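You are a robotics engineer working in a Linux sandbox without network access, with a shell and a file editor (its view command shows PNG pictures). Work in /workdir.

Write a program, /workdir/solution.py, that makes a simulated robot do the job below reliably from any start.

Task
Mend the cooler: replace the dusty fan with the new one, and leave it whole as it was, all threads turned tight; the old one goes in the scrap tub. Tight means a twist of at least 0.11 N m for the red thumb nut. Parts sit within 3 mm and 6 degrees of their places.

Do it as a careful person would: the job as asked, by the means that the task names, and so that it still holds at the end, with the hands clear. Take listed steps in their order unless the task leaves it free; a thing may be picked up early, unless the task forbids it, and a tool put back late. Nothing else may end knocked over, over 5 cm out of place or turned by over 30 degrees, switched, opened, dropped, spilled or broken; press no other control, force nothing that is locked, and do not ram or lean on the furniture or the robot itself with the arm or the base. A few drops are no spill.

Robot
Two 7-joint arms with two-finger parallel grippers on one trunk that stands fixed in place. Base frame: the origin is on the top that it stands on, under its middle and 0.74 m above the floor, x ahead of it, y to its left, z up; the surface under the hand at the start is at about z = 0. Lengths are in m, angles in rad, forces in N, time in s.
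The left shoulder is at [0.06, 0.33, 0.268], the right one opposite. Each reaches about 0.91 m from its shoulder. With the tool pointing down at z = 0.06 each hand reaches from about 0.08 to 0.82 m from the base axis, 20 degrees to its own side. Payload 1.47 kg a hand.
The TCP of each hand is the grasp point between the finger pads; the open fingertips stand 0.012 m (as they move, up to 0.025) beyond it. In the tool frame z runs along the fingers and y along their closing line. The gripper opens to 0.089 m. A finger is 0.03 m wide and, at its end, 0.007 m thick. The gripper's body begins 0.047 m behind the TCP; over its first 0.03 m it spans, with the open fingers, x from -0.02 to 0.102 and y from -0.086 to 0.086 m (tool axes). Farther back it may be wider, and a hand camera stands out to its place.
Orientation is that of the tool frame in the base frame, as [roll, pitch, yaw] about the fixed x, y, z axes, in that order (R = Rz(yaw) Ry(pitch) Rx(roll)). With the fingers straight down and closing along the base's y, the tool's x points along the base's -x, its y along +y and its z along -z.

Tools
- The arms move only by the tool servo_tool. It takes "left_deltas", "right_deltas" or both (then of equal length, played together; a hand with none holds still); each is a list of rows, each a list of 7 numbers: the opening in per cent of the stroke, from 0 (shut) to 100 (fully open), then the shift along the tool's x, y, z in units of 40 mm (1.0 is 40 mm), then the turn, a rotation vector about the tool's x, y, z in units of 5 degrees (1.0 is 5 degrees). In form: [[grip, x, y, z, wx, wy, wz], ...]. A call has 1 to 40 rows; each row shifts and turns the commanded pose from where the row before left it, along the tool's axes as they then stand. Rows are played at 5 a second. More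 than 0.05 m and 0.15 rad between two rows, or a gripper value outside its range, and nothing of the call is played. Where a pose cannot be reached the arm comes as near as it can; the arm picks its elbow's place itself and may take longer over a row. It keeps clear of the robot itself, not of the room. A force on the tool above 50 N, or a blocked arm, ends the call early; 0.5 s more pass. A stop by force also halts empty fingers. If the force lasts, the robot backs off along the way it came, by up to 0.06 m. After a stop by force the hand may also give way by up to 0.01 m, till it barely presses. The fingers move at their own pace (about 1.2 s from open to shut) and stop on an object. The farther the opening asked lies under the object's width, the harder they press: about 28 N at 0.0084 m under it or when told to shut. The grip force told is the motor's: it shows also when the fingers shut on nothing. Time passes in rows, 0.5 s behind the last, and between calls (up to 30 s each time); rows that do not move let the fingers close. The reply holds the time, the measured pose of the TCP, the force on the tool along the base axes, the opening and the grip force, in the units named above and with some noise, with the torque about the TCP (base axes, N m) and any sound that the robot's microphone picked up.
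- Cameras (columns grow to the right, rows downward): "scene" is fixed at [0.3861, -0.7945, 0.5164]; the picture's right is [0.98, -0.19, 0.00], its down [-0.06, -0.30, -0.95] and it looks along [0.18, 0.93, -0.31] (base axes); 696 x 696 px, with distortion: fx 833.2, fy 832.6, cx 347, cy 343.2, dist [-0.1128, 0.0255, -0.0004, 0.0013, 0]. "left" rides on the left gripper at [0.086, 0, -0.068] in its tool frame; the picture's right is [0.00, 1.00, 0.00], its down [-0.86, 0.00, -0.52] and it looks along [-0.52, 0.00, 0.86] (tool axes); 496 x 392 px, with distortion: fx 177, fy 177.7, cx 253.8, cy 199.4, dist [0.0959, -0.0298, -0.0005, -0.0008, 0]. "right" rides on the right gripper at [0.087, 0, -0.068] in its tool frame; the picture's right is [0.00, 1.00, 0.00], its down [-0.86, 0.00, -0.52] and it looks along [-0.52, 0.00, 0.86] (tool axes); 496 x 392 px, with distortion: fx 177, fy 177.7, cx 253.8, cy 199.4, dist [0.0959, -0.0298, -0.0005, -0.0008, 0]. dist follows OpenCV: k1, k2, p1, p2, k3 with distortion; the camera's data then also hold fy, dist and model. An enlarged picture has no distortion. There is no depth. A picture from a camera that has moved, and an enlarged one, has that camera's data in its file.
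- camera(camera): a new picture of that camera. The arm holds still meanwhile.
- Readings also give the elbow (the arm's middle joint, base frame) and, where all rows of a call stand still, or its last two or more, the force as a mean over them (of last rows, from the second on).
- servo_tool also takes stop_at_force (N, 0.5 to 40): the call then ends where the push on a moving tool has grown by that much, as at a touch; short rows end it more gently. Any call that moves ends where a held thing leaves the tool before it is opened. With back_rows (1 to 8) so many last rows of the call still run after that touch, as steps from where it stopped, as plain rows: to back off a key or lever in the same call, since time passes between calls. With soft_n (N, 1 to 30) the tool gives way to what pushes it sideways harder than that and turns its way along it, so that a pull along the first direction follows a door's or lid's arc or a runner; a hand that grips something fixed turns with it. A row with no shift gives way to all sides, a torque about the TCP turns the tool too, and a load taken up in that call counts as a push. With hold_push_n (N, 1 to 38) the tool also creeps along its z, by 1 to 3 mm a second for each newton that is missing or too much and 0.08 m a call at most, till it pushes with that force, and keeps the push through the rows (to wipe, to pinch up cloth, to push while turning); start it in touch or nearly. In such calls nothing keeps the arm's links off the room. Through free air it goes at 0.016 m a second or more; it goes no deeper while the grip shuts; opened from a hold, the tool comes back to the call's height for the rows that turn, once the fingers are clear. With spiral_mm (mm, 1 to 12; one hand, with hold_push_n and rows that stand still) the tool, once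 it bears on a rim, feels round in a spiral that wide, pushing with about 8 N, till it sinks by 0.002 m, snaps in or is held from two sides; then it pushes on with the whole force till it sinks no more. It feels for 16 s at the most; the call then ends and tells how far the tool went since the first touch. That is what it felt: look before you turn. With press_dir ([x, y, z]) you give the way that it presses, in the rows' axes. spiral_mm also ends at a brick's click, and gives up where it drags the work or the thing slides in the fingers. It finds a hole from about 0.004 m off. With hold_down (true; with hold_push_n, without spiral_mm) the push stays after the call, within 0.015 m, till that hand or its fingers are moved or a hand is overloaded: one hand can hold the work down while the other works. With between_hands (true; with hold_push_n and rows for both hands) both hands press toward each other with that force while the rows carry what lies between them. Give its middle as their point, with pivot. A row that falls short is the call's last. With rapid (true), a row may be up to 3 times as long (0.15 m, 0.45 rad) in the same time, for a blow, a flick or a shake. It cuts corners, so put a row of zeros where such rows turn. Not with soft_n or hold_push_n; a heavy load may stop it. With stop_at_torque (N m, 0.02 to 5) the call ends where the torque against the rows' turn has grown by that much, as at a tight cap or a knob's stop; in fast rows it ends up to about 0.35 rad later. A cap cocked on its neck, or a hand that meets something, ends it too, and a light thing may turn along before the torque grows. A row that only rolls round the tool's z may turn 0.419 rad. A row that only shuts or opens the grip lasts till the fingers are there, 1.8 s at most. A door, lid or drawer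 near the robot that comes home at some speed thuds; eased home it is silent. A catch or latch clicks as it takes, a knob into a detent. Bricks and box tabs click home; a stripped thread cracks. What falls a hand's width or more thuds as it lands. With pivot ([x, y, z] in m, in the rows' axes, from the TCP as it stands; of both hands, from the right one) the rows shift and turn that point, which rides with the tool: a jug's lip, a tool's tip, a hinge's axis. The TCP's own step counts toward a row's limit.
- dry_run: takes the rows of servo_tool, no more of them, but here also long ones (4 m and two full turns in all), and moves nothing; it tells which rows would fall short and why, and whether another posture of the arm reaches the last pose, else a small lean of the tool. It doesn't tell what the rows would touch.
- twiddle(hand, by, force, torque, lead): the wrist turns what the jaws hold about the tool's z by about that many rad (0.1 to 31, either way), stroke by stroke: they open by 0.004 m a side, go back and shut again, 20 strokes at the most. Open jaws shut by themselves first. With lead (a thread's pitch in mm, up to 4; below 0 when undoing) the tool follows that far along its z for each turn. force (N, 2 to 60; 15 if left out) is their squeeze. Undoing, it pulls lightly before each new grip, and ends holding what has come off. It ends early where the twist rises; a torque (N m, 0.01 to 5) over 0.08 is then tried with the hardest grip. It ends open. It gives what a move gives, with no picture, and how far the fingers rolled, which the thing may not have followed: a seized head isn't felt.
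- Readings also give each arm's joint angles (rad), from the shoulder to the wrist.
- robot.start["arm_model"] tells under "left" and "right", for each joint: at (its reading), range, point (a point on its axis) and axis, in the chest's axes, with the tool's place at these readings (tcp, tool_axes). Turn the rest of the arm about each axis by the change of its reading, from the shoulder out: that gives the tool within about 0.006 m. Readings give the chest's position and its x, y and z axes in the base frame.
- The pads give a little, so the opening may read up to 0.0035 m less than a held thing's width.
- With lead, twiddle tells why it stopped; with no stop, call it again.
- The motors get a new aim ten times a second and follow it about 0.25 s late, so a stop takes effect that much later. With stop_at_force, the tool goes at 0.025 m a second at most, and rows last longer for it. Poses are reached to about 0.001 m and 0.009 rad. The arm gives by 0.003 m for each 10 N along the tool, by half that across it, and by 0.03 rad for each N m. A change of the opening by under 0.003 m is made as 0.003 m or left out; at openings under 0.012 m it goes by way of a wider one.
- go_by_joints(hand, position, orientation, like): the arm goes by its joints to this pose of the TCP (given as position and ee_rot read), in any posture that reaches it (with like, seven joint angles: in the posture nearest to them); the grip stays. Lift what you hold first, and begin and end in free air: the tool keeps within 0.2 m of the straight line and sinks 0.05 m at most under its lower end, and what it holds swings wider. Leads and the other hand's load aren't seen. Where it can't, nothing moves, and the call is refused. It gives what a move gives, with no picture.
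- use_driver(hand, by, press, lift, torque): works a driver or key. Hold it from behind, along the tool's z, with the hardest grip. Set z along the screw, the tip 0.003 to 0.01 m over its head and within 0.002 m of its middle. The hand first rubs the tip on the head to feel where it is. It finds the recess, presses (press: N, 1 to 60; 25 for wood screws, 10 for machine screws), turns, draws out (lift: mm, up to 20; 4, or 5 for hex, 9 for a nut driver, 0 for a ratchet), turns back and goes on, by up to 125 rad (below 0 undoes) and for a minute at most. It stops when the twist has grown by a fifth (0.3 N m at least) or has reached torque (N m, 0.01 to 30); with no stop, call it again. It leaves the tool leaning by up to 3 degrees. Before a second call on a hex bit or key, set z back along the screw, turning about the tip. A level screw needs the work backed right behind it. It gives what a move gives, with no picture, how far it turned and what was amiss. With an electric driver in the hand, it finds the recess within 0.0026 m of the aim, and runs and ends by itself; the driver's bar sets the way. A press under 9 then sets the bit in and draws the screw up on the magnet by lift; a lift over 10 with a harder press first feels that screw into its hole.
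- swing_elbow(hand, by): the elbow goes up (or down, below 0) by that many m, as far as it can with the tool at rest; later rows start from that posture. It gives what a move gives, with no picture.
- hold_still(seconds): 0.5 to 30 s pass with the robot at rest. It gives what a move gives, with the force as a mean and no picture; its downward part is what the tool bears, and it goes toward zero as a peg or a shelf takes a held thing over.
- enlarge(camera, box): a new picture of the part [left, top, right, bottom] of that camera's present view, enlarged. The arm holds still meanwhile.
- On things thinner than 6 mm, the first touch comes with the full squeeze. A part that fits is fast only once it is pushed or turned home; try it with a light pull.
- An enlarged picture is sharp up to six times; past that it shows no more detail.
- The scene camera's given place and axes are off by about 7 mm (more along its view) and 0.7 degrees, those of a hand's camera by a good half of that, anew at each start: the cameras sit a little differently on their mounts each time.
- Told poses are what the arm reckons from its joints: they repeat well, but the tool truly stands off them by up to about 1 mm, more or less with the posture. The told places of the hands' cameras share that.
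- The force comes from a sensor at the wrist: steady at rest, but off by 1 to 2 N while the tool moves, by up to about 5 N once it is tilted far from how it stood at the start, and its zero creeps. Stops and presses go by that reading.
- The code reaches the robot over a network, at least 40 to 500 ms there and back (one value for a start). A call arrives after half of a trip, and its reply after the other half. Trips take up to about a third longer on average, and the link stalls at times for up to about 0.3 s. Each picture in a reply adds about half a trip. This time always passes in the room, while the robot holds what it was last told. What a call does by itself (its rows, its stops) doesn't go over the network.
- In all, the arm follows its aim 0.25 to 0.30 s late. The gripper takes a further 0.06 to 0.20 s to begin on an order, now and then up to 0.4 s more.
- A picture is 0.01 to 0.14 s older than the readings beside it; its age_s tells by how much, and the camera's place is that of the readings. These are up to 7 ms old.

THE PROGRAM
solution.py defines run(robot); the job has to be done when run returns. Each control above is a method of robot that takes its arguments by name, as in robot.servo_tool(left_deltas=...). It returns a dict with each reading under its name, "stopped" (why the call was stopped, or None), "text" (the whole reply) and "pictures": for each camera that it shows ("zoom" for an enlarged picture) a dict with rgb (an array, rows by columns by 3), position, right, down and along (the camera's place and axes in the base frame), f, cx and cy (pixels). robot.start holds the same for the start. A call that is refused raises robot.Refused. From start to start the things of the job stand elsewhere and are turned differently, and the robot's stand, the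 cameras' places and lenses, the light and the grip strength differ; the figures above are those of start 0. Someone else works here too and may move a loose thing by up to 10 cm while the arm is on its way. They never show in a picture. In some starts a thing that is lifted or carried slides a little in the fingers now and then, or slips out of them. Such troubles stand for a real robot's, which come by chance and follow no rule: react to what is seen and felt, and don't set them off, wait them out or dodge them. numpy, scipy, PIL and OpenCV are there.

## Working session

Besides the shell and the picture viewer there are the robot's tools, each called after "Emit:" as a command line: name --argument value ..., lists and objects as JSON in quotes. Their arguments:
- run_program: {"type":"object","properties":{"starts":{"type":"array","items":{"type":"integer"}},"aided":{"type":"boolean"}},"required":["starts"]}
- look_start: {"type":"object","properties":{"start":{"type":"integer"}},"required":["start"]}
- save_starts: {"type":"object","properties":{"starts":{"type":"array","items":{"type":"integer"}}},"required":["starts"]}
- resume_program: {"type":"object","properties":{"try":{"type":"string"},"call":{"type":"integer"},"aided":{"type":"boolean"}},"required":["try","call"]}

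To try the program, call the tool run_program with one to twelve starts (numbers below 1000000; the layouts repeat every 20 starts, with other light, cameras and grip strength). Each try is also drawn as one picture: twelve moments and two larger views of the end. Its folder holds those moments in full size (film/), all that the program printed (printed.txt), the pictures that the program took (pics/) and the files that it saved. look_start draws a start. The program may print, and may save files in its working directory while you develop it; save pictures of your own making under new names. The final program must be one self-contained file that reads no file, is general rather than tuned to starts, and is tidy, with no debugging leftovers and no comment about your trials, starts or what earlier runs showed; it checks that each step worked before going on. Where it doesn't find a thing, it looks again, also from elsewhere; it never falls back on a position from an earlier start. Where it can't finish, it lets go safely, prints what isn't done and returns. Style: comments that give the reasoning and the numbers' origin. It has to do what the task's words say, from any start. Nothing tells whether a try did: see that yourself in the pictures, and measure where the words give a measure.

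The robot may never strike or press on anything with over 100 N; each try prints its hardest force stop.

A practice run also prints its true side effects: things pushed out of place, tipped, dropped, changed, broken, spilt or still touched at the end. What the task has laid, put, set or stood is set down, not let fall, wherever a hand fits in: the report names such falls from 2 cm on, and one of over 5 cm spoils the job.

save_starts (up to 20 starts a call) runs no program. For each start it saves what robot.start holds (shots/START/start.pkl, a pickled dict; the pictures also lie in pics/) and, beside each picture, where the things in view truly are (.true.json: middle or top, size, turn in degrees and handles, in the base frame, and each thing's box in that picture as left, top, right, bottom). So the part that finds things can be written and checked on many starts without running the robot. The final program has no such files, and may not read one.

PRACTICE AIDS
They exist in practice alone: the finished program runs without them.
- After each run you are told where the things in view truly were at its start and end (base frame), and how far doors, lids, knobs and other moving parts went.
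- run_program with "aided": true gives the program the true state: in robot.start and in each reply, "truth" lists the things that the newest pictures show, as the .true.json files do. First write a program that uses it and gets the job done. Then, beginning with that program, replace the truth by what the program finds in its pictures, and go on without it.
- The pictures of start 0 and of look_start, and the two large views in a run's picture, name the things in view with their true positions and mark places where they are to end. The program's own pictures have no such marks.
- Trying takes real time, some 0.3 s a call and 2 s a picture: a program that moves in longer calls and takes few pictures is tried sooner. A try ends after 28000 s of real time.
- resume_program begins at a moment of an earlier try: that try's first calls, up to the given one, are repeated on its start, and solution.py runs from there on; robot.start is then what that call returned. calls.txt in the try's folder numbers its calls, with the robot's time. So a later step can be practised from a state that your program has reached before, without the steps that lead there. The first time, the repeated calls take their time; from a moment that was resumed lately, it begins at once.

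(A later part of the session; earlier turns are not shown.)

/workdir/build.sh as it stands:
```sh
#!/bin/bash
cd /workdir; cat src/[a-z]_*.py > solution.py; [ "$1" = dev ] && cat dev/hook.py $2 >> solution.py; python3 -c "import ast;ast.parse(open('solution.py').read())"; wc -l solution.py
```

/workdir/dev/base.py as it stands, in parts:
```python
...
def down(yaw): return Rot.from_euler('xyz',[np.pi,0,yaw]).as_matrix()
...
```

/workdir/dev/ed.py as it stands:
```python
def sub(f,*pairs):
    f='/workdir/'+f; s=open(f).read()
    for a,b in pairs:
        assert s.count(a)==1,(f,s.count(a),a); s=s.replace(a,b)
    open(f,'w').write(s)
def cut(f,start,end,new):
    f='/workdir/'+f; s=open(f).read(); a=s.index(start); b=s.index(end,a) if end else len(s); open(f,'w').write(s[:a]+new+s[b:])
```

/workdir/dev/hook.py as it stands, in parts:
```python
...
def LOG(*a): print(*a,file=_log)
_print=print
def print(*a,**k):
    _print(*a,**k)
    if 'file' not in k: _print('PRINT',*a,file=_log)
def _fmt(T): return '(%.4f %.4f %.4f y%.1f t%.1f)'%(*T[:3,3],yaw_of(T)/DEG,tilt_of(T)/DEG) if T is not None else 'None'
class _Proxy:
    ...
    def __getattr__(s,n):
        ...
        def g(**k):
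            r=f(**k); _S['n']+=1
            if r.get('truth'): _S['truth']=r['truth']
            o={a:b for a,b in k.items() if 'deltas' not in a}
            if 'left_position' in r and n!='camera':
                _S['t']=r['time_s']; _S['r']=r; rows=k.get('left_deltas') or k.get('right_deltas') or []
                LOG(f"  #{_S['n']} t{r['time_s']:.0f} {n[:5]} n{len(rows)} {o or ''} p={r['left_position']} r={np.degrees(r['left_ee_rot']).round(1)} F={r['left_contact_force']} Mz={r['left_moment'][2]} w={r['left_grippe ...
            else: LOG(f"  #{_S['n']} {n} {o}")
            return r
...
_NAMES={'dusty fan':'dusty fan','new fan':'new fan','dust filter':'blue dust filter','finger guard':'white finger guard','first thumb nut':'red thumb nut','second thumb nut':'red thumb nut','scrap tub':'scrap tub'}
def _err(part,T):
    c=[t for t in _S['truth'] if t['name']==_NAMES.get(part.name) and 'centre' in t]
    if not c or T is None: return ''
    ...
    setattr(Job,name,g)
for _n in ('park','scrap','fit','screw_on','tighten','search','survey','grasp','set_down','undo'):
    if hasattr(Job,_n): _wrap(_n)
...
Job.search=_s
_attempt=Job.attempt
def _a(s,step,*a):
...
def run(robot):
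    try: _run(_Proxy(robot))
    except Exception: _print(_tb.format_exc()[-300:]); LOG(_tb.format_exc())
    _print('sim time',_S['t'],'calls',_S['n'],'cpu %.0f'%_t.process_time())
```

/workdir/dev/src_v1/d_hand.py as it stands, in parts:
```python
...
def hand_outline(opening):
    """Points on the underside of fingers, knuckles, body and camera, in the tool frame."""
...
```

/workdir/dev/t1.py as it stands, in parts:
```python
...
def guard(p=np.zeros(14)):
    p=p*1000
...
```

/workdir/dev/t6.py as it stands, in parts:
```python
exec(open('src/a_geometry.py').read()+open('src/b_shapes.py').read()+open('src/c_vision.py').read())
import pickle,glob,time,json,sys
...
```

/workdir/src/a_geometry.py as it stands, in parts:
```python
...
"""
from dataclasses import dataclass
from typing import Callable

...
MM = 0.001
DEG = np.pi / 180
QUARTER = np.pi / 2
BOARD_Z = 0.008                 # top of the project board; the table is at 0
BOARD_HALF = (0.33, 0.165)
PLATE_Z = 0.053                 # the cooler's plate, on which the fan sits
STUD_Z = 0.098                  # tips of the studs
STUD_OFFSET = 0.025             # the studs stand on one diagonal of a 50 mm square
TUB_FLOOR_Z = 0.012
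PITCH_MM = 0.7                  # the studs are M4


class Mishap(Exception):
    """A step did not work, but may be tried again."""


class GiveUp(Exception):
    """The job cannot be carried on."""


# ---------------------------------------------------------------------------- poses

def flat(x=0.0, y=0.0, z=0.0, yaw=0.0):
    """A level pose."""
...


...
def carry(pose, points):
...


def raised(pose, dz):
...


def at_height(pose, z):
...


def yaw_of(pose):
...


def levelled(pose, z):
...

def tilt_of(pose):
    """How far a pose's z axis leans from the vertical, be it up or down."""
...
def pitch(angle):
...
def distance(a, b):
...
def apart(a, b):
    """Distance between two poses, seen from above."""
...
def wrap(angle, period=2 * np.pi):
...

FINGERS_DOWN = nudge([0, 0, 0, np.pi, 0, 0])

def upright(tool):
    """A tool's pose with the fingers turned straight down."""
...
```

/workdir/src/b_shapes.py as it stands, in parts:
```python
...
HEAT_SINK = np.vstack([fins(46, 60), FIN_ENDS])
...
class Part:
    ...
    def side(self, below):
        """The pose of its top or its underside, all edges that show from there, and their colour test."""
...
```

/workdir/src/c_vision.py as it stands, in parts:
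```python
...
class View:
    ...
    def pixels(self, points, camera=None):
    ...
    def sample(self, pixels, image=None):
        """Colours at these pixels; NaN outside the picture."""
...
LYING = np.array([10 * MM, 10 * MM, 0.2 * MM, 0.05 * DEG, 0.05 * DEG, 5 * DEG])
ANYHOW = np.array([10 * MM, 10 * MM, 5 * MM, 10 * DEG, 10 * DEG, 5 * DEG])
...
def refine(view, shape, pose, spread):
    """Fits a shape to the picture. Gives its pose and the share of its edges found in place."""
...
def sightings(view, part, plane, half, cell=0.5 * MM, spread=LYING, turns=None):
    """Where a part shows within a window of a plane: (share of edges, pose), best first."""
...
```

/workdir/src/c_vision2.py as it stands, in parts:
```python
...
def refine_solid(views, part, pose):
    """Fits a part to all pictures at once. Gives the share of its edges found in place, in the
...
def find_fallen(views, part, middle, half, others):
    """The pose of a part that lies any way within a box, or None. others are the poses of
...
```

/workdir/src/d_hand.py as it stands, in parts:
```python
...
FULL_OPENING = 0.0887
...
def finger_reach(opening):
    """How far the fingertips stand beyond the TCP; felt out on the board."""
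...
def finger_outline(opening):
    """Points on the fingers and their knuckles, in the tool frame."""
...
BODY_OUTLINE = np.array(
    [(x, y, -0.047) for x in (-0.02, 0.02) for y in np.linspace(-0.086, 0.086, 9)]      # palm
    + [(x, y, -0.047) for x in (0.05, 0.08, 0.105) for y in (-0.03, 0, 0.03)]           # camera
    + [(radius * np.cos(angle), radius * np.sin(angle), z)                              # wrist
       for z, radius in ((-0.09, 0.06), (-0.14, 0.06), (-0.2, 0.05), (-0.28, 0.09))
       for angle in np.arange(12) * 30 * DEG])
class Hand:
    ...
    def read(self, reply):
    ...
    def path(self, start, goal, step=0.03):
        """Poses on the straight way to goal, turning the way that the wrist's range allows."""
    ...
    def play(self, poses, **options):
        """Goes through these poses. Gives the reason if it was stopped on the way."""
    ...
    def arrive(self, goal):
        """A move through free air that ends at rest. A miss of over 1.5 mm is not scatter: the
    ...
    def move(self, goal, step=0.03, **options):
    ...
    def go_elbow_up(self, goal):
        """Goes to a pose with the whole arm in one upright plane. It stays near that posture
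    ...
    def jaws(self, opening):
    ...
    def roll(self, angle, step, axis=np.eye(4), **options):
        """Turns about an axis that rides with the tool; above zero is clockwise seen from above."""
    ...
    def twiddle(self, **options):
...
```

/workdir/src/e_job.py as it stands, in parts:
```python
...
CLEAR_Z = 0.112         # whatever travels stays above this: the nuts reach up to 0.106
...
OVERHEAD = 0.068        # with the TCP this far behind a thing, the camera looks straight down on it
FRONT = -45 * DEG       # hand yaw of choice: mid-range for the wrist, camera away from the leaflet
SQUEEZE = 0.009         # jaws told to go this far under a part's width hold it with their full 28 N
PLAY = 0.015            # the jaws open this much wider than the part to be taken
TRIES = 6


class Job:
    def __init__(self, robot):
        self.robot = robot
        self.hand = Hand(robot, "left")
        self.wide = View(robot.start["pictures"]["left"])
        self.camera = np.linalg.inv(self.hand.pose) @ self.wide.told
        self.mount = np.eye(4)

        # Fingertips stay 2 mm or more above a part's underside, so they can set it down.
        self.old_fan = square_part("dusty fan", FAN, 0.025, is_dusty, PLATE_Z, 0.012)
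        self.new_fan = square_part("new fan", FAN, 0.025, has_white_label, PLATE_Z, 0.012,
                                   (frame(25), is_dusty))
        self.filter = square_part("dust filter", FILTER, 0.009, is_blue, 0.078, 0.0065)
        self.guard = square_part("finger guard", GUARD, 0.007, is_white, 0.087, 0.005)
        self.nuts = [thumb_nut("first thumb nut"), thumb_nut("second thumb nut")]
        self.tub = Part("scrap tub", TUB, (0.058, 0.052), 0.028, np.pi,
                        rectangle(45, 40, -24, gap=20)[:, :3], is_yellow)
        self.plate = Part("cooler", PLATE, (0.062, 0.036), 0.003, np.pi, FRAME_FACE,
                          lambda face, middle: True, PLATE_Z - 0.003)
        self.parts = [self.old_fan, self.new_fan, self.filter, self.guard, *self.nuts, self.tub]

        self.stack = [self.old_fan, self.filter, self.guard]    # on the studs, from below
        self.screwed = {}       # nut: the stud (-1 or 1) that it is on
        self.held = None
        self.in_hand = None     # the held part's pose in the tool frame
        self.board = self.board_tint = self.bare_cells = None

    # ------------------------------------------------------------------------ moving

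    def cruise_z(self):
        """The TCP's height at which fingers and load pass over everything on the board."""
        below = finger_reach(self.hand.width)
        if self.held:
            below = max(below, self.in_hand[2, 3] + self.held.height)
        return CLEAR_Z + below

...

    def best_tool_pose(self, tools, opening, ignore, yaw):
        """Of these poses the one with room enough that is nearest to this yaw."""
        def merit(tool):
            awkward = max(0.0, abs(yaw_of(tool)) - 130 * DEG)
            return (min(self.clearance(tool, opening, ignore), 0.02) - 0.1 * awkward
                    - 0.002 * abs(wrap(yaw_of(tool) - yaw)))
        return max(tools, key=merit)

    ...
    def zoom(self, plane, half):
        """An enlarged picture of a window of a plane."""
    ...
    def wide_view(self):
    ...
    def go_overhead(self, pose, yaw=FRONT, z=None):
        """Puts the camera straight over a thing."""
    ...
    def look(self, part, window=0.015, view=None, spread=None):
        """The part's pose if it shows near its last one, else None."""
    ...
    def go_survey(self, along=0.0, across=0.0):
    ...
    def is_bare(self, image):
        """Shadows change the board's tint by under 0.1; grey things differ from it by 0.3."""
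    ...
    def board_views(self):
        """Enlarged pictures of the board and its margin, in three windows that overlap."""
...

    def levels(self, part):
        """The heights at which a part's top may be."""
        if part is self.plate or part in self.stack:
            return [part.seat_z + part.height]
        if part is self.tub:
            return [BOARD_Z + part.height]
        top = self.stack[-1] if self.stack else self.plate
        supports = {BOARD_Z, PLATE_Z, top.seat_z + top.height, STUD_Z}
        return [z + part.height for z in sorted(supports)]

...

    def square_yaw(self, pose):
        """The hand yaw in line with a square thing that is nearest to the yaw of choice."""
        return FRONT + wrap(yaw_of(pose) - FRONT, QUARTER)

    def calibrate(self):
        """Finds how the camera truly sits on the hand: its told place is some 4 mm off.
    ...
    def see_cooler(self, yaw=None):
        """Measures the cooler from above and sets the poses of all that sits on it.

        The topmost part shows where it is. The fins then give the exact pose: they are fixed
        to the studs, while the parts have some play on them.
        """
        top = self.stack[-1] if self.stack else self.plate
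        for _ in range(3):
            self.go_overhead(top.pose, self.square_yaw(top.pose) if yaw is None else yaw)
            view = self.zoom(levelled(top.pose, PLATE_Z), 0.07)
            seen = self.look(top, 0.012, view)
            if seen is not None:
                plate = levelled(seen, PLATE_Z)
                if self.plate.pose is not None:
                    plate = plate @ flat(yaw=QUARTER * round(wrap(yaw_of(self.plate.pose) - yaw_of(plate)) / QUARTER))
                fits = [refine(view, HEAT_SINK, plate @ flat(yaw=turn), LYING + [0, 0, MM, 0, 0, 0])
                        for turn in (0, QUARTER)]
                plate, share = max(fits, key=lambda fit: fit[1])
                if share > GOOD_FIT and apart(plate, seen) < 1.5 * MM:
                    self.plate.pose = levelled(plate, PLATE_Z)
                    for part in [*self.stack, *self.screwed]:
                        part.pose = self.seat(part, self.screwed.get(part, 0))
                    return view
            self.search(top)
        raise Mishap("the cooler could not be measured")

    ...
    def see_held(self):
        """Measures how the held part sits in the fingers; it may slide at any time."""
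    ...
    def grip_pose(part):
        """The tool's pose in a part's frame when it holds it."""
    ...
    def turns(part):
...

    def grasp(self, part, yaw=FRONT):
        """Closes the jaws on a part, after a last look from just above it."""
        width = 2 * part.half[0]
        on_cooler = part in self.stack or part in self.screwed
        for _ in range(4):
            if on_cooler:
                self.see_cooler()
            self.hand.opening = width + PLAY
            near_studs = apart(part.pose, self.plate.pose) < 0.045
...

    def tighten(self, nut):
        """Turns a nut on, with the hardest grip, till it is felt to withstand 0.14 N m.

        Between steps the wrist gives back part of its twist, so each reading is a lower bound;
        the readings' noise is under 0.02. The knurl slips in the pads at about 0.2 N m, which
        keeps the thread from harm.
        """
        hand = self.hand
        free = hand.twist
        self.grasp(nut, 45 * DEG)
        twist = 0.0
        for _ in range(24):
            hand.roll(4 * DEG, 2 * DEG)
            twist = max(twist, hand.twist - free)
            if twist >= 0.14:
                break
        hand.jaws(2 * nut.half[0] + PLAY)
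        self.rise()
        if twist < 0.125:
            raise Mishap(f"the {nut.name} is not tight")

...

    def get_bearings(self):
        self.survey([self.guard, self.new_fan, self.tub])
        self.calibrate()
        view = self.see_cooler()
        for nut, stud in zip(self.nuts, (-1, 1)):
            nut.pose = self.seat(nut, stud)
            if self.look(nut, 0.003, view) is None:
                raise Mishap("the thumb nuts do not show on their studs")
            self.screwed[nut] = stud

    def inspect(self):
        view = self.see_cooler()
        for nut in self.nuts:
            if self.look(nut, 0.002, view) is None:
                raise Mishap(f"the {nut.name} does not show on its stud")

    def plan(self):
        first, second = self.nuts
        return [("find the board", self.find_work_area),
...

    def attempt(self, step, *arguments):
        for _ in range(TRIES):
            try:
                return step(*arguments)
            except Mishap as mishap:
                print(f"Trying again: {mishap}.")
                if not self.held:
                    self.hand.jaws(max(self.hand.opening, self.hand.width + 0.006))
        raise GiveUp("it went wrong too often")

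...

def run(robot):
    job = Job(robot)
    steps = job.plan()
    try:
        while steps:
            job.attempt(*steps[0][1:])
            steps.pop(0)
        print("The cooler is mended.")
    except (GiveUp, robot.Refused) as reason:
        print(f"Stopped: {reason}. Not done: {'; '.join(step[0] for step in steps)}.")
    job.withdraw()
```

```bash
cd /workdir && cat > /tmp/ed2.py <<'EOF'
import sys; sys.path.insert(0,'dev'); from ed import *
F='src/e_job.py'
sub(F,("TRIES = 6\n","TRIES = 12\n"),
("""        self.board = self.board_tint = self.bare_cells = None
""","""        self.astray = None      # a part that may have fallen and has to be found again
        self.board = self.board_tint = self.bare_cells = None
        self.dice = np.random.default_rng(0)
"""))
cut(F,"    def cruise_z(self):","    def best_tool_pose",'''    def cruise_z(self, *tools):
        """The TCP's height at which hand and load, turned so, pass over all on the board."""
        points = hand_outline(self.hand.width)
        if self.held:
            points = np.vstack([points, carry(self.in_hand, self.held.hull())])
        return CLEAR_Z - min((points @ tool[2, :3]).min() for tool in tools or [FINGERS_DOWN])

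    def check_hold(self):
        """Jaws that have lost their part press on nothing and close farther."""
        part, hand = self.held, self.hand
        if part and (hand.squeeze < 5 or hand.width < 2 * part.half[0] - 0.004):
            part.pose = levelled(hand.pose, BOARD_Z + part.height)
            self.held, self.astray = None, part
            raise Mishap(f"the {part.name} slipped out of the fingers")

    def rise(self, height=0.0):
        height = max(height, self.cruise_z(self.hand.aim))
        if self.hand.aim[2, 3] < height - MM:
            self.hand.move(at_height(self.hand.aim, height), 0.015)
        self.check_hold()

    def cross_to(self, goal):
        """Up and across, to the goal or to the cruising height over it."""
        hand = self.hand
        # A leaning hand is set upright before it turns, or the whole arm would swing round.
        way = [upright(pose) for pose in (hand.aim, goal) if tilt_of(pose) > 20 * DEG] + [goal]
        cruise = self.cruise_z(*[pose for a, b in zip([hand.aim, *way], way) for pose in hand.path(a, b)])
        self.rise(cruise)
        for pose in way:
            pose = at_height(pose, max(goal[2, 3], cruise))
            stopped = hand.arrive(pose)
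            self.check_hold()
            if stopped or distance(hand.pose, pose) > 5 * MM:
                raise Mishap(f"the hand did not get where it was sent ({stopped})")

    def travel(self, goal):
        """Up, across and down. Under the cruising height it goes gently and stops at a touch."""
        self.cross_to(goal)
        hand = self.hand
        if hand.aim[2, 3] > goal[2, 3] + 0.1 * MM:
            stopped = hand.play(hand.path(hand.aim, goal, 0.01) + [goal], stop_at_force=6)
            self.check_hold()
            if stopped:
                raise Mishap(f"the hand met something on its way down ({stopped})")

    def mind_the_elbow(self):
        """The arm picks its own posture and drifts in it; an empty hand can set that right."""
        hand = self.hand
        if not self.held and abs(hand.joints[0] + hand.bearing(hand.aim)) > 15 * DEG:
            # Going by the joints, the tool may sink by 5 cm.
            self.travel(flat(*hand.aim[:2, 3], self.cruise_z() + 0.06, FRONT) @ FINGERS_DOWN)
            with suppress(self.robot.Refused):
                hand.go_elbow_up(hand.aim)

    def blocks(self, ignore=()):
        """The known things on the board, as blocks."""
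        blocks = []
        if self.plate.pose is not None and self.plate not in ignore:
            base = levelled(self.plate.pose, 0)
            blocks += [(base @ flat(*top), half) for top, half in COOLER_BLOCKS]
        for part in self.parts:
            if part.pose is None or part in (*ignore, self.held, self.astray):
                continue
            if part is self.tub:
                blocks += [(part.pose @ flat(*top), half) for top, half in TUB_BLOCKS]
            else:
                blocks.append((part.pose, part.half))
        return blocks

    def leaflet_gap(self, points):
        """The leaflet stands 1 cm or more behind the board, leans back and is 0.27 m high."""
        _, y, z = carry(np.linalg.inv(self.board), points).T
        return np.min(np.maximum(BOARD_HALF[1] + 0.01 + 0.3 * z - y, z - 0.27))

    def clearance(self, tool, opening, ignore=()):
        """The least gap between the hand in this pose and the known things around it."""
        points = carry(tool, hand_outline(opening))
        return min([self.leaflet_gap(points), *gaps_to(points, self.blocks(ignore))])

''')
cut(F,"    def levels(self, part):","    def square_yaw",'''    def spot(self, part, view, window, half):
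        """Looks for a level part in a wide window. Notes its pose and tells whether it showed."""
        on_cooler = part is self.plate or part in self.stack
        z = (part.seat_z if on_cooler else BOARD_Z) + part.height
        # The other nut and the cooler's red binding post are not the nut that is sought.
        taken = self.blocks([part]) if part in self.nuts else []
        spread = ANYHOW * [1, 1, 1, 0.005, 0.005, 1]
        for _, pose in sightings(view, part, at_height(window, z), half, MM, spread):
            if np.all(gaps_to(flat(*pose[:2, 3], BOARD_Z)[None, :3, 3], taken) > 0.005):
                if part.pose is not None and part.period:
                    pose = turned_like(pose, part.pose, part.period)
                part.pose = levelled(pose, z)
                return True
        return False

    def survey(self, wanted):
        """Looks over the whole board for these parts, from several places if need be."""
        for along, across in ((0, 0), (0.12, 0.06), (-0.12, 0.06), (0, -0.05)):
            self.go_survey(along, across)
            for view, window, half in self.board_views():
                wanted = [part for part in wanted if not self.spot(part, view, window, half)]
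                if not wanted:
                    return
        raise Mishap(f"the {wanted[0].name} was not found")

    def search(self, part):
        """Finds a part that has been moved: first nearby, then anywhere on the board."""
        window = levelled(part.pose, BOARD_Z)
        for yaw in (FRONT, FRONT + QUARTER):
            self.go_overhead(window, yaw, z=0.24)
            if self.spot(part, self.zoom(raised(window, 0.04), 0.13), window, 0.11):
                return
        self.survey([part])

''')
sub(F,("""                    plate = plate @ flat(yaw=QUARTER * round(wrap(yaw_of(self.plate.pose) - yaw_of(plate)) / QUARTER))
""","""                    plate = turned_like(plate, self.plate.pose, QUARTER)
"""),
("""                    for part in [*self.stack, *self.screwed]:
                        part.pose = self.seat(part, self.screwed.get(part, 0))
""","""                    for part in [*self.stack, *self.screwed]:
                        seat = self.seat(part, self.screwed.get(part, 0))
                        part.pose = at_height(seat, part.pose[2, 3])
"""))
sub('src/a_geometry.py',("FINGERS_DOWN = nudge",'''def turned_like(pose, model, period):
    """A pose turned by whole periods so as to be as like the model as it can."""
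    return pose @ flat(yaw=period * round(wrap(yaw_of(model) - yaw_of(pose)) / period))


FINGERS_DOWN = nudge'''),
("from dataclasses","from contextlib import suppress\nfrom dataclasses"),
("from typing","from itertools import product\nfrom typing"),
("""PITCH_MM = 0.7                  # the studs are M4
""","""PITCH_MM = 0.7                  # the studs are M4

# What the fingers have to keep clear of: the middle of each block's top, and half its size.
COOLER_BLOCKS = [((0, -0.003, 0.013), (0.080, 0.055)),      # base
                 ((0, -0.044, 0.038), (0.078, 0.009)),      # resistors and binding posts
                 ((0, 0, 0.050), (0.062, 0.035)),           # fins
                 ((0, 0, PLATE_Z), (0.036, 0.036)),
                 ((STUD_OFFSET, STUD_OFFSET, STUD_Z), (0.003, 0.003)),
                 ((-STUD_OFFSET, -STUD_OFFSET, STUD_Z), (0.003, 0.003))]
TUB_BLOCKS = [((0, 0, -0.024), (0.058, 0.052)),
              *[((side * 0.057, 0, 0), (0.003, 0.052)) for side in (-1, 1)],
              *[((0, side * 0.051, 0), (0.058, 0.003)) for side in (-1, 1)]]
"""))
s=open(F).read()
s=s[:s.index("    def grasp(self, part")]+'''    def usual_grip(self, part, yaw=FRONT):
        """The tool's pose for taking a level part from above, and the room around the hand."""
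        opening = 2 * part.half[0] + PLAY
        ignore = [part, self.plate, *self.stack] if self.on_cooler(part) else [part]
        tools = [part.pose @ flat(yaw=turn) @ self.grip_pose(part) for turn in self.turns(part)]
        tool = self.best_tool_pose(tools, opening, ignore, yaw)
        return tool, self.clearance(tool, opening, ignore)

    def on_cooler(self, part):
        return part in self.stack or part in self.screwed

    def close_on(self, part, tool, hover):
        """Goes in by way of a pose above the part and shuts the jaws on it."""
        hand, width = self.hand, 2 * part.half[0]
        if hand.play(hand.path(hand.aim, hover) + hand.path(hover, tool, 0.005), stop_at_force=6):
            raise Mishap(f"the fingers met something beside the {part.name}")
        hand.jaws(width - SQUEEZE)
        if abs(hand.width - width) > 2 * MM:
            raise Mishap(f"the jaws did not close on the {part.name}")

    def grasp(self, part, yaw=FRONT):
        """Closes the jaws on a level part, after a last look from just above it."""
        on_cooler = self.on_cooler(part)
        hover = flat(z=-part.bite - 0.02)
        if not on_cooler:
            self.astray = part      # unless it is gripped in the end
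        for _ in range(3):
            if on_cooler:
                self.see_cooler()
            tool, room = self.usual_grip(part, yaw)
            if room < 0.002 and not on_cooler:
                raise Mishap(f"the {part.name} lies too near to something else")
            grip = np.linalg.inv(part.pose) @ tool
            self.hand.opening = 2 * part.half[0] + PLAY
            self.travel(tool @ hover)
            seen = self.look(part)
            if seen is not None and apart(seen, part.pose) < (2 * MM if on_cooler else 6 * MM):
                part.pose = part.pose if on_cooler else seen
                self.close_on(part, part.pose @ grip, part.pose @ grip @ hover)
                self.astray = None
                return
            if seen is not None and not on_cooler:
                part.pose = seen
            elif not on_cooler:
                self.search(part)
        raise Mishap(f"the {part.name} does not stay where it is seen")

    def lift_off(self, part, grip):
        """Lifts a gripped part slowly past the studs; if it jams, the cooler is not to come along."""
        self.held, self.in_hand = part, np.linalg.inv(grip)
        lift = STUD_Z + 0.003 - carry(part.pose, part.hull())[:, 2].min()
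        jammed = self.hand.move(raised(self.hand.aim, max(lift, 0)), 0.005, stop_at_force=10)
        self.check_hold()
        if jammed:
            self.let_go()
            self.astray = part
            raise Mishap(f"the {part.name} is caught")

    def take(self, part, yaw=FRONT):
        """Has the part in the hand afterwards, lifted clear."""
        if self.held is not part:
            self.grasp(part, yaw)
            if self.on_cooler(part):
                if part in self.screwed:
                    self.undo(part)
                else:
                    self.stack.remove(part)
                self.lift_off(part, self.grip_pose(part))
            self.held, self.in_hand = part, np.linalg.inv(self.grip_pose(part))
        self.rise()

    def let_go(self):
        part, self.held = self.held, None
        part.pose = self.hand.pose @ self.in_hand
        self.hand.jaws(2 * part.half[0] + 0.01)

    def tool_for(self, pose, turns, ignore=()):
        """The tool's pose that brings the held part to this pose, turned by one of these turns.
        The least turn of the hand is preferred, so that parts go back the way round they were."""
        tools = [pose @ flat(yaw=turn) @ np.linalg.inv(self.in_hand) for turn in turns]
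        return self.best_tool_pose(tools, 2 * self.held.half[0] + 0.01, ignore, yaw_of(self.hand.aim))

    def set_down(self, tool):
        """Lowers the held part till it touches, and lets go if that is about where it should."""
        part, hand = self.held, self.hand
        self.cross_to(tool)
        touched = (hand.move(raised(tool, 0.008), 0.01, stop_at_force=6)
                   or hand.move(raised(tool, -0.008), 0.001, stop_at_force=2.5))
        self.check_hold()
        early = hand.pose[2, 3] - tool[2, 3]
        if not touched or early > 0.02:
            raise Mishap(f"the {part.name} did not come to stand")
        self.let_go()
        part.pose = levelled(part.pose, (tool @ self.in_hand)[2, 3])
        if abs(early) > 0.004:
            self.astray = part      # it may have toppled
        self.rise()

    def free_spot(self, *tools):
        """Of tool poses that hold the part over the origin: the shift to the spot nearest to the
        cooler with bare board all round and room for the hand. No spot is given out twice."""
        part = self.held
        radius = np.hypot(*part.half) if part.period else part.half[0]
        x, y, room = self.bare_cells.T
        for other in self.parts:
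            if other is not part:
                gap = np.hypot(x - other.pose[0, 3], y - other.pose[1, 3]) - np.hypot(*other.half)
                room = np.minimum(room, gap)
        cost = (np.hypot(x - self.plate.pose[0, 3], y - self.plate.pose[1, 3])
                + 20 * np.maximum(0, radius + 0.035 - room))
        for k in np.argsort(cost):
            spot = flat(x[k], y[k])
            if room[k] > radius + 0.005 and all(
                    self.clearance(spot @ tool, 2 * part.half[0] + PLAY) > 0.015 for tool in tools):
                self.bare_cells = self.bare_cells[np.hypot(x - x[k], y - y[k]) > 0.02]
                return spot
        raise GiveUp(f"there is no room on the board for the {part.name}")

    def park(self, part):
        """Lays a part on a free spot of the board."""
        self.take(part)
        yaw = np.clip(self.hand.wound(self.hand.aim), -120 * DEG, 120 * DEG)
        pose = flat(0, 0, BOARD_Z + part.height, yaw)
        pose = self.free_spot(self.tool_for(pose, [0])) @ pose
        self.cross_to(self.tool_for(pose, [0]))
        # The held part hides the board from 2 cm behind the spot on.
        image, _ = self.wide_view().plan(levelled(pose, BOARD_Z) @ flat(0.012), 0.024, 0.002)
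        if self.is_bare(image).mean() < 0.95:
            raise Mishap(f"the spot chosen for the {part.name} is taken")
        self.see_held()
        self.set_down(self.tool_for(pose, [0]))

    def in_tub(self, part):
        middle = np.linalg.inv(self.tub.pose) @ part.middle(part.pose)
        return self.held is not part and np.all(np.abs(middle[:3, 3]) < 0.03)

    def see_tub(self):
        tub = self.tub
        for _ in range(3):
            self.go_overhead(tub.pose, self.square_yaw(tub.pose))
            view = self.zoom(tub.pose, np.add(tub.half, 0.02))
            seen = self.look(tub, 0.02, view)
            if seen is not None:
                tub.pose = seen
                return view
            self.search(tub)
        raise Mishap("the tub could not be measured")

    def scrap(self, part):
        """Sets a part down in the tub, with the jaws opening along the tub's longer side."""
        if self.in_tub(part):
            return
        self.take(part)
        self.see_tub()
        self.see_held()
        floor = levelled(self.tub.pose, TUB_FLOOR_Z + part.height)
        self.set_down(self.tool_for(floor, (QUARTER, -QUARTER), ignore=[self.tub]))
        view = self.see_tub()
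        part.pose = levelled(self.tub.pose, floor[2, 3])
        if self.look(part, 0.02, view) is None:
            self.astray = part
            raise Mishap(f"the {part.name} does not show in the tub")
        self.astray = None

    # ------------------------------------------------------------------------ what has fallen

    def views_around(self, place):
        """Pictures of a place from above and, at 45 degrees, from the sides that have room."""
        middle = levelled(place, 0.04)
        tools = [flat(*middle[:2, 3], 0.24, FRONT) @ flat(x=-OVERHEAD) @ FINGERS_DOWN]
        # The last shift puts the place on the camera's axis, 0.27 m away.
        tools += [flat(*middle[:3, 3], yaw * DEG) @ FINGERS_DOWN @ pitch(-15 * DEG) @ flat(0.054, 0, -0.164)
                  for yaw in (-145, -90, -35, 20, 75)]
        self.hand.opening = FULL_OPENING
        views = []
        for tool in tools:
            if self.clearance(tool, FULL_OPENING) > 0.005:
                with suppress(Mishap):      # out of reach
                    self.travel(tool)
                    views.append(self.zoom(flat(*middle[:3, 3], yaw_of(tool)), 0.12))
        return views

    def locate(self, part):
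        """Finds a part that may lie any way: where it was lost, else all over the board."""
        alike = self.nuts if part in self.nuts else [self.plate, *self.parts]
        others = [other.pose for other in alike if other is not part and other.period == part.period]
        places = [self.board @ flat(x, y) for x in (-0.24, -0.08, 0.08, 0.24) for y in (-0.08, 0.08)]
        places = [part.pose] + sorted(places, key=lambda place: apart(place, part.pose))
        found = None
        while places:
            place = places.pop(0)
            views = self.views_around(place)
            pose = find_fallen(views, part, [*place[:2, 3], 0.06], (0.11, 0.11, 0.055),
                               others + [self.plate.pose] * bool(part.period)) if len(views) > 1 else None
            if pose is not None:
                # From the window's edge it shows in few of the pictures, so look once more.
                places = [pose] if found is None and apart(pose, place) > 0.08 else []
                found = pose
        if found is None:
            raise GiveUp(f"the {part.name} is lost")
        part.pose = found

    def regrips(self, part):
        """All ways to grip a part as it lies: the cost of each, the tool's pose in the part's
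        frame, how far the hand leans from its usual grip, and the way out from the part."""
        width, opening = 2 * part.half[0], 2 * part.half[0] + 0.009
        outline = np.vstack([hand_outline(opening), finger_outline(width)])
        blocks = self.blocks() + [(self.board, BOARD_HALF), (flat(), (9, 9))]
        # Where the pads can bear: on a square part's sides, or along a line of a nut's knurl.
        length, depth = (0.027, part.height) if part.period else (0.0, 0.008)
        flank = np.array(list(product(np.linspace(-length, length, 19), [0],
                                      np.linspace(-depth / 2, depth / 2, 9))))
        slides = np.linspace(-1, 1, 9) * (0.024 if part.period else 0.012)
        reaches = np.arange(-0.024 if part.period else 0.0, 0.009, 0.0015)
        for turn, lean in product(self.turns(part), np.arange(-180, 180, 15) * DEG):
            axes = flat(z=-depth / 2, yaw=turn) @ FINGERS_DOWN @ pitch(lean)
            tool = part.pose @ axes
            if tool[2, 2] > -0.45:
                continue
            # Fingers that point away from the shoulder stretch the wrist straight, and then the
            # arm has to swing; so it does beyond the wrist's range.
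            bearing = self.hand.bearing(tool)
            awkward = (tilt_of(tool) ** 2
                       + 6 * max(0, tool[:2, 2] @ [np.cos(bearing), np.sin(bearing)] - 0.15)
                       + 8 * max(0, abs(wrap(yaw_of(tool) - bearing)) - 140 * DEG))
            out = np.array([0, 0, 1]) - tool[2, 1] * tool[:3, 1]
            for slide, reach in product(slides, reaches):
                x, _, z = carry(np.linalg.inv(pitch(lean) @ flat(slide, 0, reach)), flank).T
                # How well the pad, 30 mm wide, covers the flank; the usual grip has about 1.
                cover = np.clip(np.minimum(0.015 - np.abs(x), -z) / 0.003, 0, 1).mean()
                cover *= (300 * depth if part.period else 1.3)
                if cover < 0.15:
                    continue
                grip = axes @ flat(slide, 0, reach - finger_reach(width))
                points = carry(part.pose @ grip, outline)
                points = np.vstack([points, points + 0.02 * out, points + 0.05 * out])
                tight = np.maximum(0, 1 - gaps_to(points, blocks) / 0.004)
                cost = (awkward + 0.6 / cover + 25 * np.hypot(slide, min(reach, 0))
                        + 8 * np.sum(tight ** 2) - 100 * min(0, self.leaflet_gap(points)))
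                yield cost, grip, lean, out

    def rests(self, part, grip, lean):
        """The ways to set a part down from this grip: the cost of each, the tool's pose with the
        part over the origin, and whether the part then stands on edge."""
        fingers, hull = finger_outline(2 * part.half[0]), carry(np.linalg.inv(grip), part.hull())
        # From 12 degrees a part settles flat. One that is upside down has to be stood on edge
        # first, as the camera lets the hand lean only some 30 degrees one way and 60 the other.
        for flat_at in (0, 180) if part.underside is None else (0,):
            for angle, cost in ((0, 0), (-12, 1), (12, 1), (-90, 12), (90, 12)):
                tip = wrap(lean - (flat_at + angle) * DEG)
                if abs(tip) > 63 * DEG:
                    continue
                # The wrist is to lean toward the table's edge, where nothing stands.
                tool = flat(yaw=(85 if tip > 0 else -95) * DEG) @ FINGERS_DOWN @ pitch(tip)
                foot, tips, body = ((points @ tool[2, :3]).min() for points in (hull, fingers, BODY_OUTLINE))
                drop = max(0.0, foot - tips)
                if body > foot - drop + 0.005 and drop < 0.012:
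                    middle = part.middle(tool @ np.linalg.inv(grip))
                    tool[:3, 3] = [*-middle[:2, 3], BOARD_Z - foot + drop]
                    yield cost + tip ** 2 + 400 * drop, tool, abs(angle) == 90

    def put_right(self, part):
        """Moves a part from wherever it lies to a free spot, flat or at least a step nearer to
        that. A little chance in the costs keeps a grip that fails from being tried for ever."""
        ways = [(cost + more + self.dice.uniform(0, 0.5), grip, out, rest, on_edge)
                for cost, grip, lean, out in sorted(self.regrips(part), key=lambda way: way[0])[:600]
                for more, rest, on_edge in self.rests(part, grip, lean)]
        cost, grip, out, rest, on_edge = min(ways, key=lambda way: way[0], default=[np.inf] * 5)
        if cost > (10 if self.in_tub(part) and part is self.old_fan else 60):
            return False
        tool = part.pose @ grip
        self.hand.opening = 2 * part.half[0] + 0.009
        self.mind_the_elbow()
        self.travel(flat(*(0.05 * out)) @ tool)
        self.close_on(part, tool, self.hand.aim)
        self.lift_off(part, grip)
        self.astray = None
        next_grip = flat(0, 0, 0.06, 85 * DEG) @ FINGERS_DOWN @ pitch(-30 * DEG)
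        self.set_down(self.free_spot(rest, *[next_grip] * on_edge) @ rest)
        self.astray = part
        return True

    def recover(self):
        """Finds the part that is astray and sees to it that it can be taken the usual way."""
        part = self.astray
        self.screwed.pop(part, None)
        if part in self.stack:
            self.stack.remove(part)
        for _ in range(6):
            self.locate(part)
            z, level = part.pose[2, 3], part.pose[2, 2] > np.cos((3 if part.period else 8) * DEG)
            if part.period:
                seat = self.seat(part)
                if (level and distance(part.pose, seat) < 2.5 * MM
                        and abs(wrap(yaw_of(part.pose) - yaw_of(seat), QUARTER)) < 3 * DEG):
                    self.stack.append(part)
                    break
            elif level and z > STUD_Z:
                stud = min((-1, 1), key=lambda stud: apart(part.pose, self.seat(part, stud)))
                if apart(part.pose, self.seat(part, stud)) < 2 * MM:
                    self.screwed[part] = stud
                    break
            if level and abs(z - part.height - BOARD_Z) < 2 * MM:
                part.pose = levelled(part.pose, BOARD_Z + part.height)
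                if self.usual_grip(part)[1] > 0.005:
                    break
            if not self.put_right(part):
                if part is self.old_fan and self.in_tub(part):
                    break
                raise GiveUp(f"the {part.name} lies where it cannot be gripped")
        else:
            raise GiveUp(f"the {part.name} could not be laid flat")
        self.astray = None

    # ------------------------------------------------------------------------ the studs

    def aim_at_studs(self, stud, turns):
        """Brings the held part 4 mm over the studs. Gives the tool's pose with the part seated.

        The cooler was measured before the part was fetched. A slanting look at the fins, past
        the part, shows whether it has moved since.
        """
        part, ignore = self.held, [self.plate, *self.stack]
        lift = STUD_Z + 0.004 - part.seat_z
        tool = self.tool_for(self.seat(part, stud), turns, ignore)
        self.travel(raised(tool, lift + 0.006))
        plate, share = refine(self.zoom(self.plate.pose, 0.07), HEAT_SINK, self.plate.pose, LYING)
        if share < 0.45 or apart(plate, self.plate.pose) > MM:
            self.see_cooler(yaw_of(tool))
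            self.travel(raised(self.tool_for(self.seat(part, stud), turns, ignore), lift + 0.006))
        if not self.see_held():
            self.park(part)
            raise Mishap(f"the {part.name} sat askew in the fingers")
        tool = self.tool_for(self.seat(part, stud), turns, ignore)
        self.hand.move(raised(tool, lift))
        self.check_hold()
        return tool

    def fit(self, part):
        """Lowers a fan, the filter or the guard over both studs onto its seat."""
        hand = self.hand
        if part not in self.stack:
            self.see_cooler()
            self.take(part)
            tool = self.aim_at_studs(0, self.turns(part))
            touched = hand.move(raised(tool, -0.004), 0.002, stop_at_force=5)
            self.check_hold()
            if touched and hand.pose[2, 3] > tool[2, 3] + 1.5 * MM:
                # The holes have about 0.7 mm of play; from farther off they have to be felt for.
                hand.play([hand.aim] * 2, hold_push_n=5, spiral_mm=2)
                self.check_hold()
            if not touched or hand.pose[2, 3] > tool[2, 3] + 1.5 * MM:
                raise Mishap(f"the {part.name} did not slide down the studs")
            self.let_go()
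            self.stack.append(part)
        part.pose = self.seat(part)
        self.astray = part      # unless it is seen in its place
        self.see_cooler()
        self.astray = None

    def undo(self, nut):
        """Turns a gripped nut off its stud: five turns, of which a call does two and a half."""
        for _ in range(4):
            stopped, _ = self.hand.twiddle(by=-31, lead=-PITCH_MM, force=20)
            if stopped:
                break
        if not stopped or "come off" not in stopped:
            self.astray = nut
            raise Mishap(f"the {nut.name} did not come off ({stopped})")
        self.hand.opening = 2 * nut.half[0] - SQUEEZE
        nut.pose = self.hand.pose @ np.linalg.inv(self.grip_pose(nut))
        del self.screwed[nut]

    def holds_fast(self, free):
        """Whether the held nut resists a light pull. The whole cooler weighs 9 N and tips at
        about 4, so the pull goes by millimetres and ends at 1.5 N."""
        hand = self.hand
        neutral = at_height(hand.aim, hand.pose[2, 3])
        for dz in np.arange(1, 5) * MM:
            hand.move(raised(neutral, dz))
            self.check_hold()
            if hand.lift - free < -1.5:
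                hand.move(neutral)
                return True
        return False

    def screw_on(self, nut, stud):
        """Starts a nut on its stud and runs it down to the guard."""
        hand = self.hand
        self.see_cooler()
        # From this yaw the wrist can roll the 200 degrees that catch the thread.
        self.take(nut, QUARTER)
        tool = self.aim_at_studs(stud, [QUARTER - yaw_of(self.plate.pose)])
        free = hand.lift
        touched = hand.move(tool, 0.001, stop_at_force=3)   # the stud's tip is 4 mm above that
        self.check_hold()
        if not touched:
            raise Mishap(f"the {nut.name} missed its stud")
        hand.roll(200 * DEG, 8 * DEG, self.in_hand @ FINGERS_DOWN, hold_push_n=4)
        if not self.holds_fast(free):
            raise Mishap(f"the {nut.name} did not catch its thread")
        self.let_go()
        self.screwed[nut] = stud
        # The nut may have sat off the tool's axis, about which the strokes will turn.
        hand.move(levelled(nut.pose, nut.pose[2, 3]) @ self.grip_pose(nut))
        turned = 0.0
        for _ in range(3):
            stopped, rolled = hand.twiddle(by=31, lead=PITCH_MM, force=15, torque=0.16)
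            turned += rolled
            if stopped:
                break
        # It is some 26 rad down to the guard; a nut that binds much sooner is cross-threaded.
        if not stopped or "twist" not in stopped or turned < 15:
            self.astray = nut
            raise Mishap(f"the {nut.name} did not run down to the guard ({stopped})")
        nut.pose = self.seat(nut, stud)
        hand.jaws(2 * nut.half[0] + PLAY)
        self.rise()

'''+s[s.index("    def tighten(self"):s.index("    def get_bearings")]+'''    def get_bearings(self):
        self.survey([self.guard, self.new_fan, self.tub])
        self.calibrate()
        for part in self.stack:
            part.pose = levelled(self.guard.pose, part.seat_z + part.height)
        view = self.see_cooler()
        # The cooler's frame is to have the yellow resistors on its right.
        resistors = np.array([(x, -0.046, 0.037) for x in (-0.048, -0.04, 0.04, 0.048)])
        self.plate.pose = max(
            (self.plate.pose @ flat(yaw=turn) for turn in (0, np.pi)),
            key=lambda pose: np.nansum(view.sample(view.pixels(carry(levelled(pose, 0), resistors))) @ [0, 1, -1]))
        for nut, stud in zip(self.nuts, (-1, 1)):
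            nut.pose = self.seat(nut, stud)
            if self.look(nut, 0.003, view) is None:
                raise Mishap("the thumb nuts do not show on their studs")
            self.screwed[nut] = stud

'''+s[s.index("    def inspect(self"):s.index("    def attempt(self")]+'''    def open_up(self):
        """Frees the empty hand from whatever it may be touching."""
        if not self.held and self.hand.aim[2, 3] < self.cruise_z(self.hand.aim) - MM:
            self.hand.jaws(min(FULL_OPENING, self.hand.width + 0.008))
        self.rise()

    def attempt(self, step, *arguments):
        for _ in range(TRIES):
            try:
                if self.board is not None:
                    self.open_up()
                    self.mind_the_elbow()
                if self.astray:
                    self.recover()
                return step(*arguments)
            except Mishap as mishap:
                print(f"Trying again: {mishap}.")
        raise GiveUp("it went wrong too often")

    def withdraw(self):
        """Leaves the hand empty and well above the work."""
        if self.held:
            with suppress(Mishap, GiveUp):
                self.park(self.held)
        if self.held:
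            self.hand.move(at_height(self.hand.aim, BOARD_Z), 0.005, stop_at_force=3)
            self.let_go()
        self.open_up()
        self.rise(0.25)


'''+s[s.index("def run(robot)"):]
open(F,'w').write(s)
EOF
python3 /tmp/ed2.py && ./build.sh && cat dev/ed.py
```

```text
1627 solution.py
def sub(f,*pairs):
    f='/workdir/'+f; s=open(f).read()
    for a,b in pairs:
        assert s.count(a)==1,(f,s.count(a),a); s=s.replace(a,b)
    open(f,'w').write(s)
def cut(f,start,end,new):
    f='/workdir/'+f; s=open(f).read(); a=s.index(start); b=s.index(end,a) if end else len(s); open(f,'w').write(s[:a]+new+s[b:])
```

```bash
cd /workdir && cat > /tmp/ed3.py <<'EOF'
import sys; sys.path.insert(0,'dev'); from ed import *
F='src/e_job.py'
sub(F,("""        self.astray = None
        next_grip = flat(0, 0, 0.06, 85 * DEG) @ FINGERS_DOWN @ pitch(-30 * DEG)
        self.set_down(self.free_spot(rest, *[next_grip] * on_edge) @ rest)
        self.astray = part
        return True
""","""        next_grip = flat(0, 0, 0.06, 85 * DEG) @ FINGERS_DOWN @ pitch(-30 * DEG)
        while self.held:
            with suppress(Mishap):      # it is then put elsewhere or, if it fell, looked for
                self.set_down(self.free_spot(rest, *[next_grip] * on_edge) @ rest)
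        return True
"""),
("""        self.hand.opening = FULL_OPENING
        views = []
""","""        self.open_up()
        self.hand.opening = FULL_OPENING
        self.mind_the_elbow()
        views = []
"""),
("""        middle = np.linalg.inv(self.tub.pose) @ part.middle(part.pose)
        return self.held is not part and np.all(np.abs(middle[:3, 3]) < 0.03)
""","""        x, y, z = (np.linalg.inv(self.tub.pose) @ part.middle(part.pose))[:3, 3]
        return self.held is not part and max(abs(x), abs(y)) < 0.04 and z < 0.003
"""),
("""                if self.board is not None:
                    self.open_up()
                    self.mind_the_elbow()
                if self.astray:
                    self.recover()
""","""                if self.astray:
                    self.recover()
                if self.board is not None:
                    self.open_up()
                    self.mind_the_elbow()
"""),
("""        if self.held:
            with suppress(Mishap, GiveUp):
                self.park(self.held)
        if self.held:
            self.hand.move(at_height(self.hand.aim, BOARD_Z), 0.005, stop_at_force=3)
""","""        hand = self.hand
        if self.held:
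            foot = carry(hand.aim @ self.in_hand, self.held.hull())[:, 2].min()
            tool = flat(*-hand.aim[:2, 3], BOARD_Z - foot) @ hand.aim
            with suppress(Mishap, GiveUp):
                self.set_down(self.free_spot(tool) @ tool)
        if self.held:
            hand.move(at_height(hand.aim, BOARD_Z), 0.005, stop_at_force=3)
"""))
s=open('dev/hook.py').read()
s=s.replace("'set_down','undo'):","'set_down','undo','recover','mind_the_elbow_','see_tub'):")
s=s.replace("_attempt=Job.attempt","""_locate=Job.locate
def _l(s,part):
    LOG('LOCATE',part.name)
    try: _locate(s,part)
    finally: LOG('   LOCATED',part.name,_fmt(part.pose),'up %.2f'%part.pose[2,2],_err(part,part.pose),[(t['centre'],t['tilt']) for t in _S['truth'] if t['name']==_NAMES.get(part.name) and 'centre' in t])
Job.locate=_l
_ff=find_fallen
def find_fallen(views,part,middle,half,others):
    r=_ff(views,part,middle,half,others); LOG('    FALLEN',len(views),_fmt(r),'share %.2f'%refine_solid(views,part,r)[0] if r is not None else '')
    _pk.dump(dict(views=[v.__dict__|{'smooth':None,'rgb':v.rgb.astype(np.uint8)} for v in views],name=part.name,middle=middle,others=others,truth=_S['truth']),open('fallen%d.pkl'%_S['n'],'wb')); return r
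Job.put_right=(lambda f:lambda s,p:(LOG('PUT_RIGHT',p.name),f(s,p))[1])(Job.put_right)
_attempt=Job.attempt""")
s=s.replace("np.degrees(r['left_joint angles'][::2])","np.degrees(np.array(r['left_joint angles'])[[0,2,4,5,6]])")
s=s.replace("_print('sim time'","_print(*_S.get('notes',[]),'sim time'")
open('dev/hook.py','w').write(s)
EOF
python3 /tmp/ed3.py && ./build.sh dev
```

```text
1714 solution.py
```

Emit:
run_program --starts '[109]' --aided true

```text
start 109: the program ran to its end; ended at 888 s after 240 calls; force stops 0; side effects: none; picture: runs/030_start109/film.png
truly, at the start (base frame, m): dummy load middle [0.479, 0.32, 0.053], turned 38.0 degrees; new fan middle [0.479, 0.142, 0.021], turned 129.0 degrees; blue dust filter middle [0.477, 0.322, 0.082], turned 38.0 degrees; white finger guard middle [0.477, 0.322, 0.09], turned 38.0 degrees; red thumb nut middle [0.473, 0.287, 0.1], turned 38.0 degrees; red thumb nut middle [0.481, 0.357, 0.1], turned 38.0 degrees; dusty fan middle [0.477, 0.322, 0.066], turned 38.0 degrees; scrap tub top [0.713, 0.428, 0.012], turned 44.0 degrees; cooler leaflet middle [0.317, 0.527, 0.133], turned 44.0 degrees; cooler project board middle [0.552, 0.3, 0.004], turned 44.0 degrees; yellow banana plug middle [0.14, 0.02, 0.007], turned 45.0 degrees; scrap tub middle [0.713, 0.428, 0.022], turned 44.0 degrees
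truly, at the end (base frame, m): dummy load middle [0.476, 0.321, 0.053], turned 40.0 degrees; new fan middle [0.474, 0.323, 0.065], turned 130.0 degrees; blue dust filter middle [0.474, 0.323, 0.082], turned 40.0 degrees; white finger guard middle [0.474, 0.323, 0.09], turned 40.0 degrees; red thumb nut middle [0.471, 0.288, 0.1], turned 69.0 degrees; red thumb nut middle [0.477, 0.358, 0.1], turned 130.0 degrees; dusty fan middle [0.713, 0.428, 0.025], turned 44.0 degrees; scrap tub top [0.713, 0.428, 0.012], turned 44.0 degrees; cooler leaflet middle [0.317, 0.527, 0.133], turned 44.0 degrees; cooler project board middle [0.552, 0.3, 0.004], turned 44.0 degrees; scrap tub middle [0.713, 0.428, 0.022], turned 44.0 degrees
The cooler is mended.
sim time 888.2 calls 240 cpu 17
```

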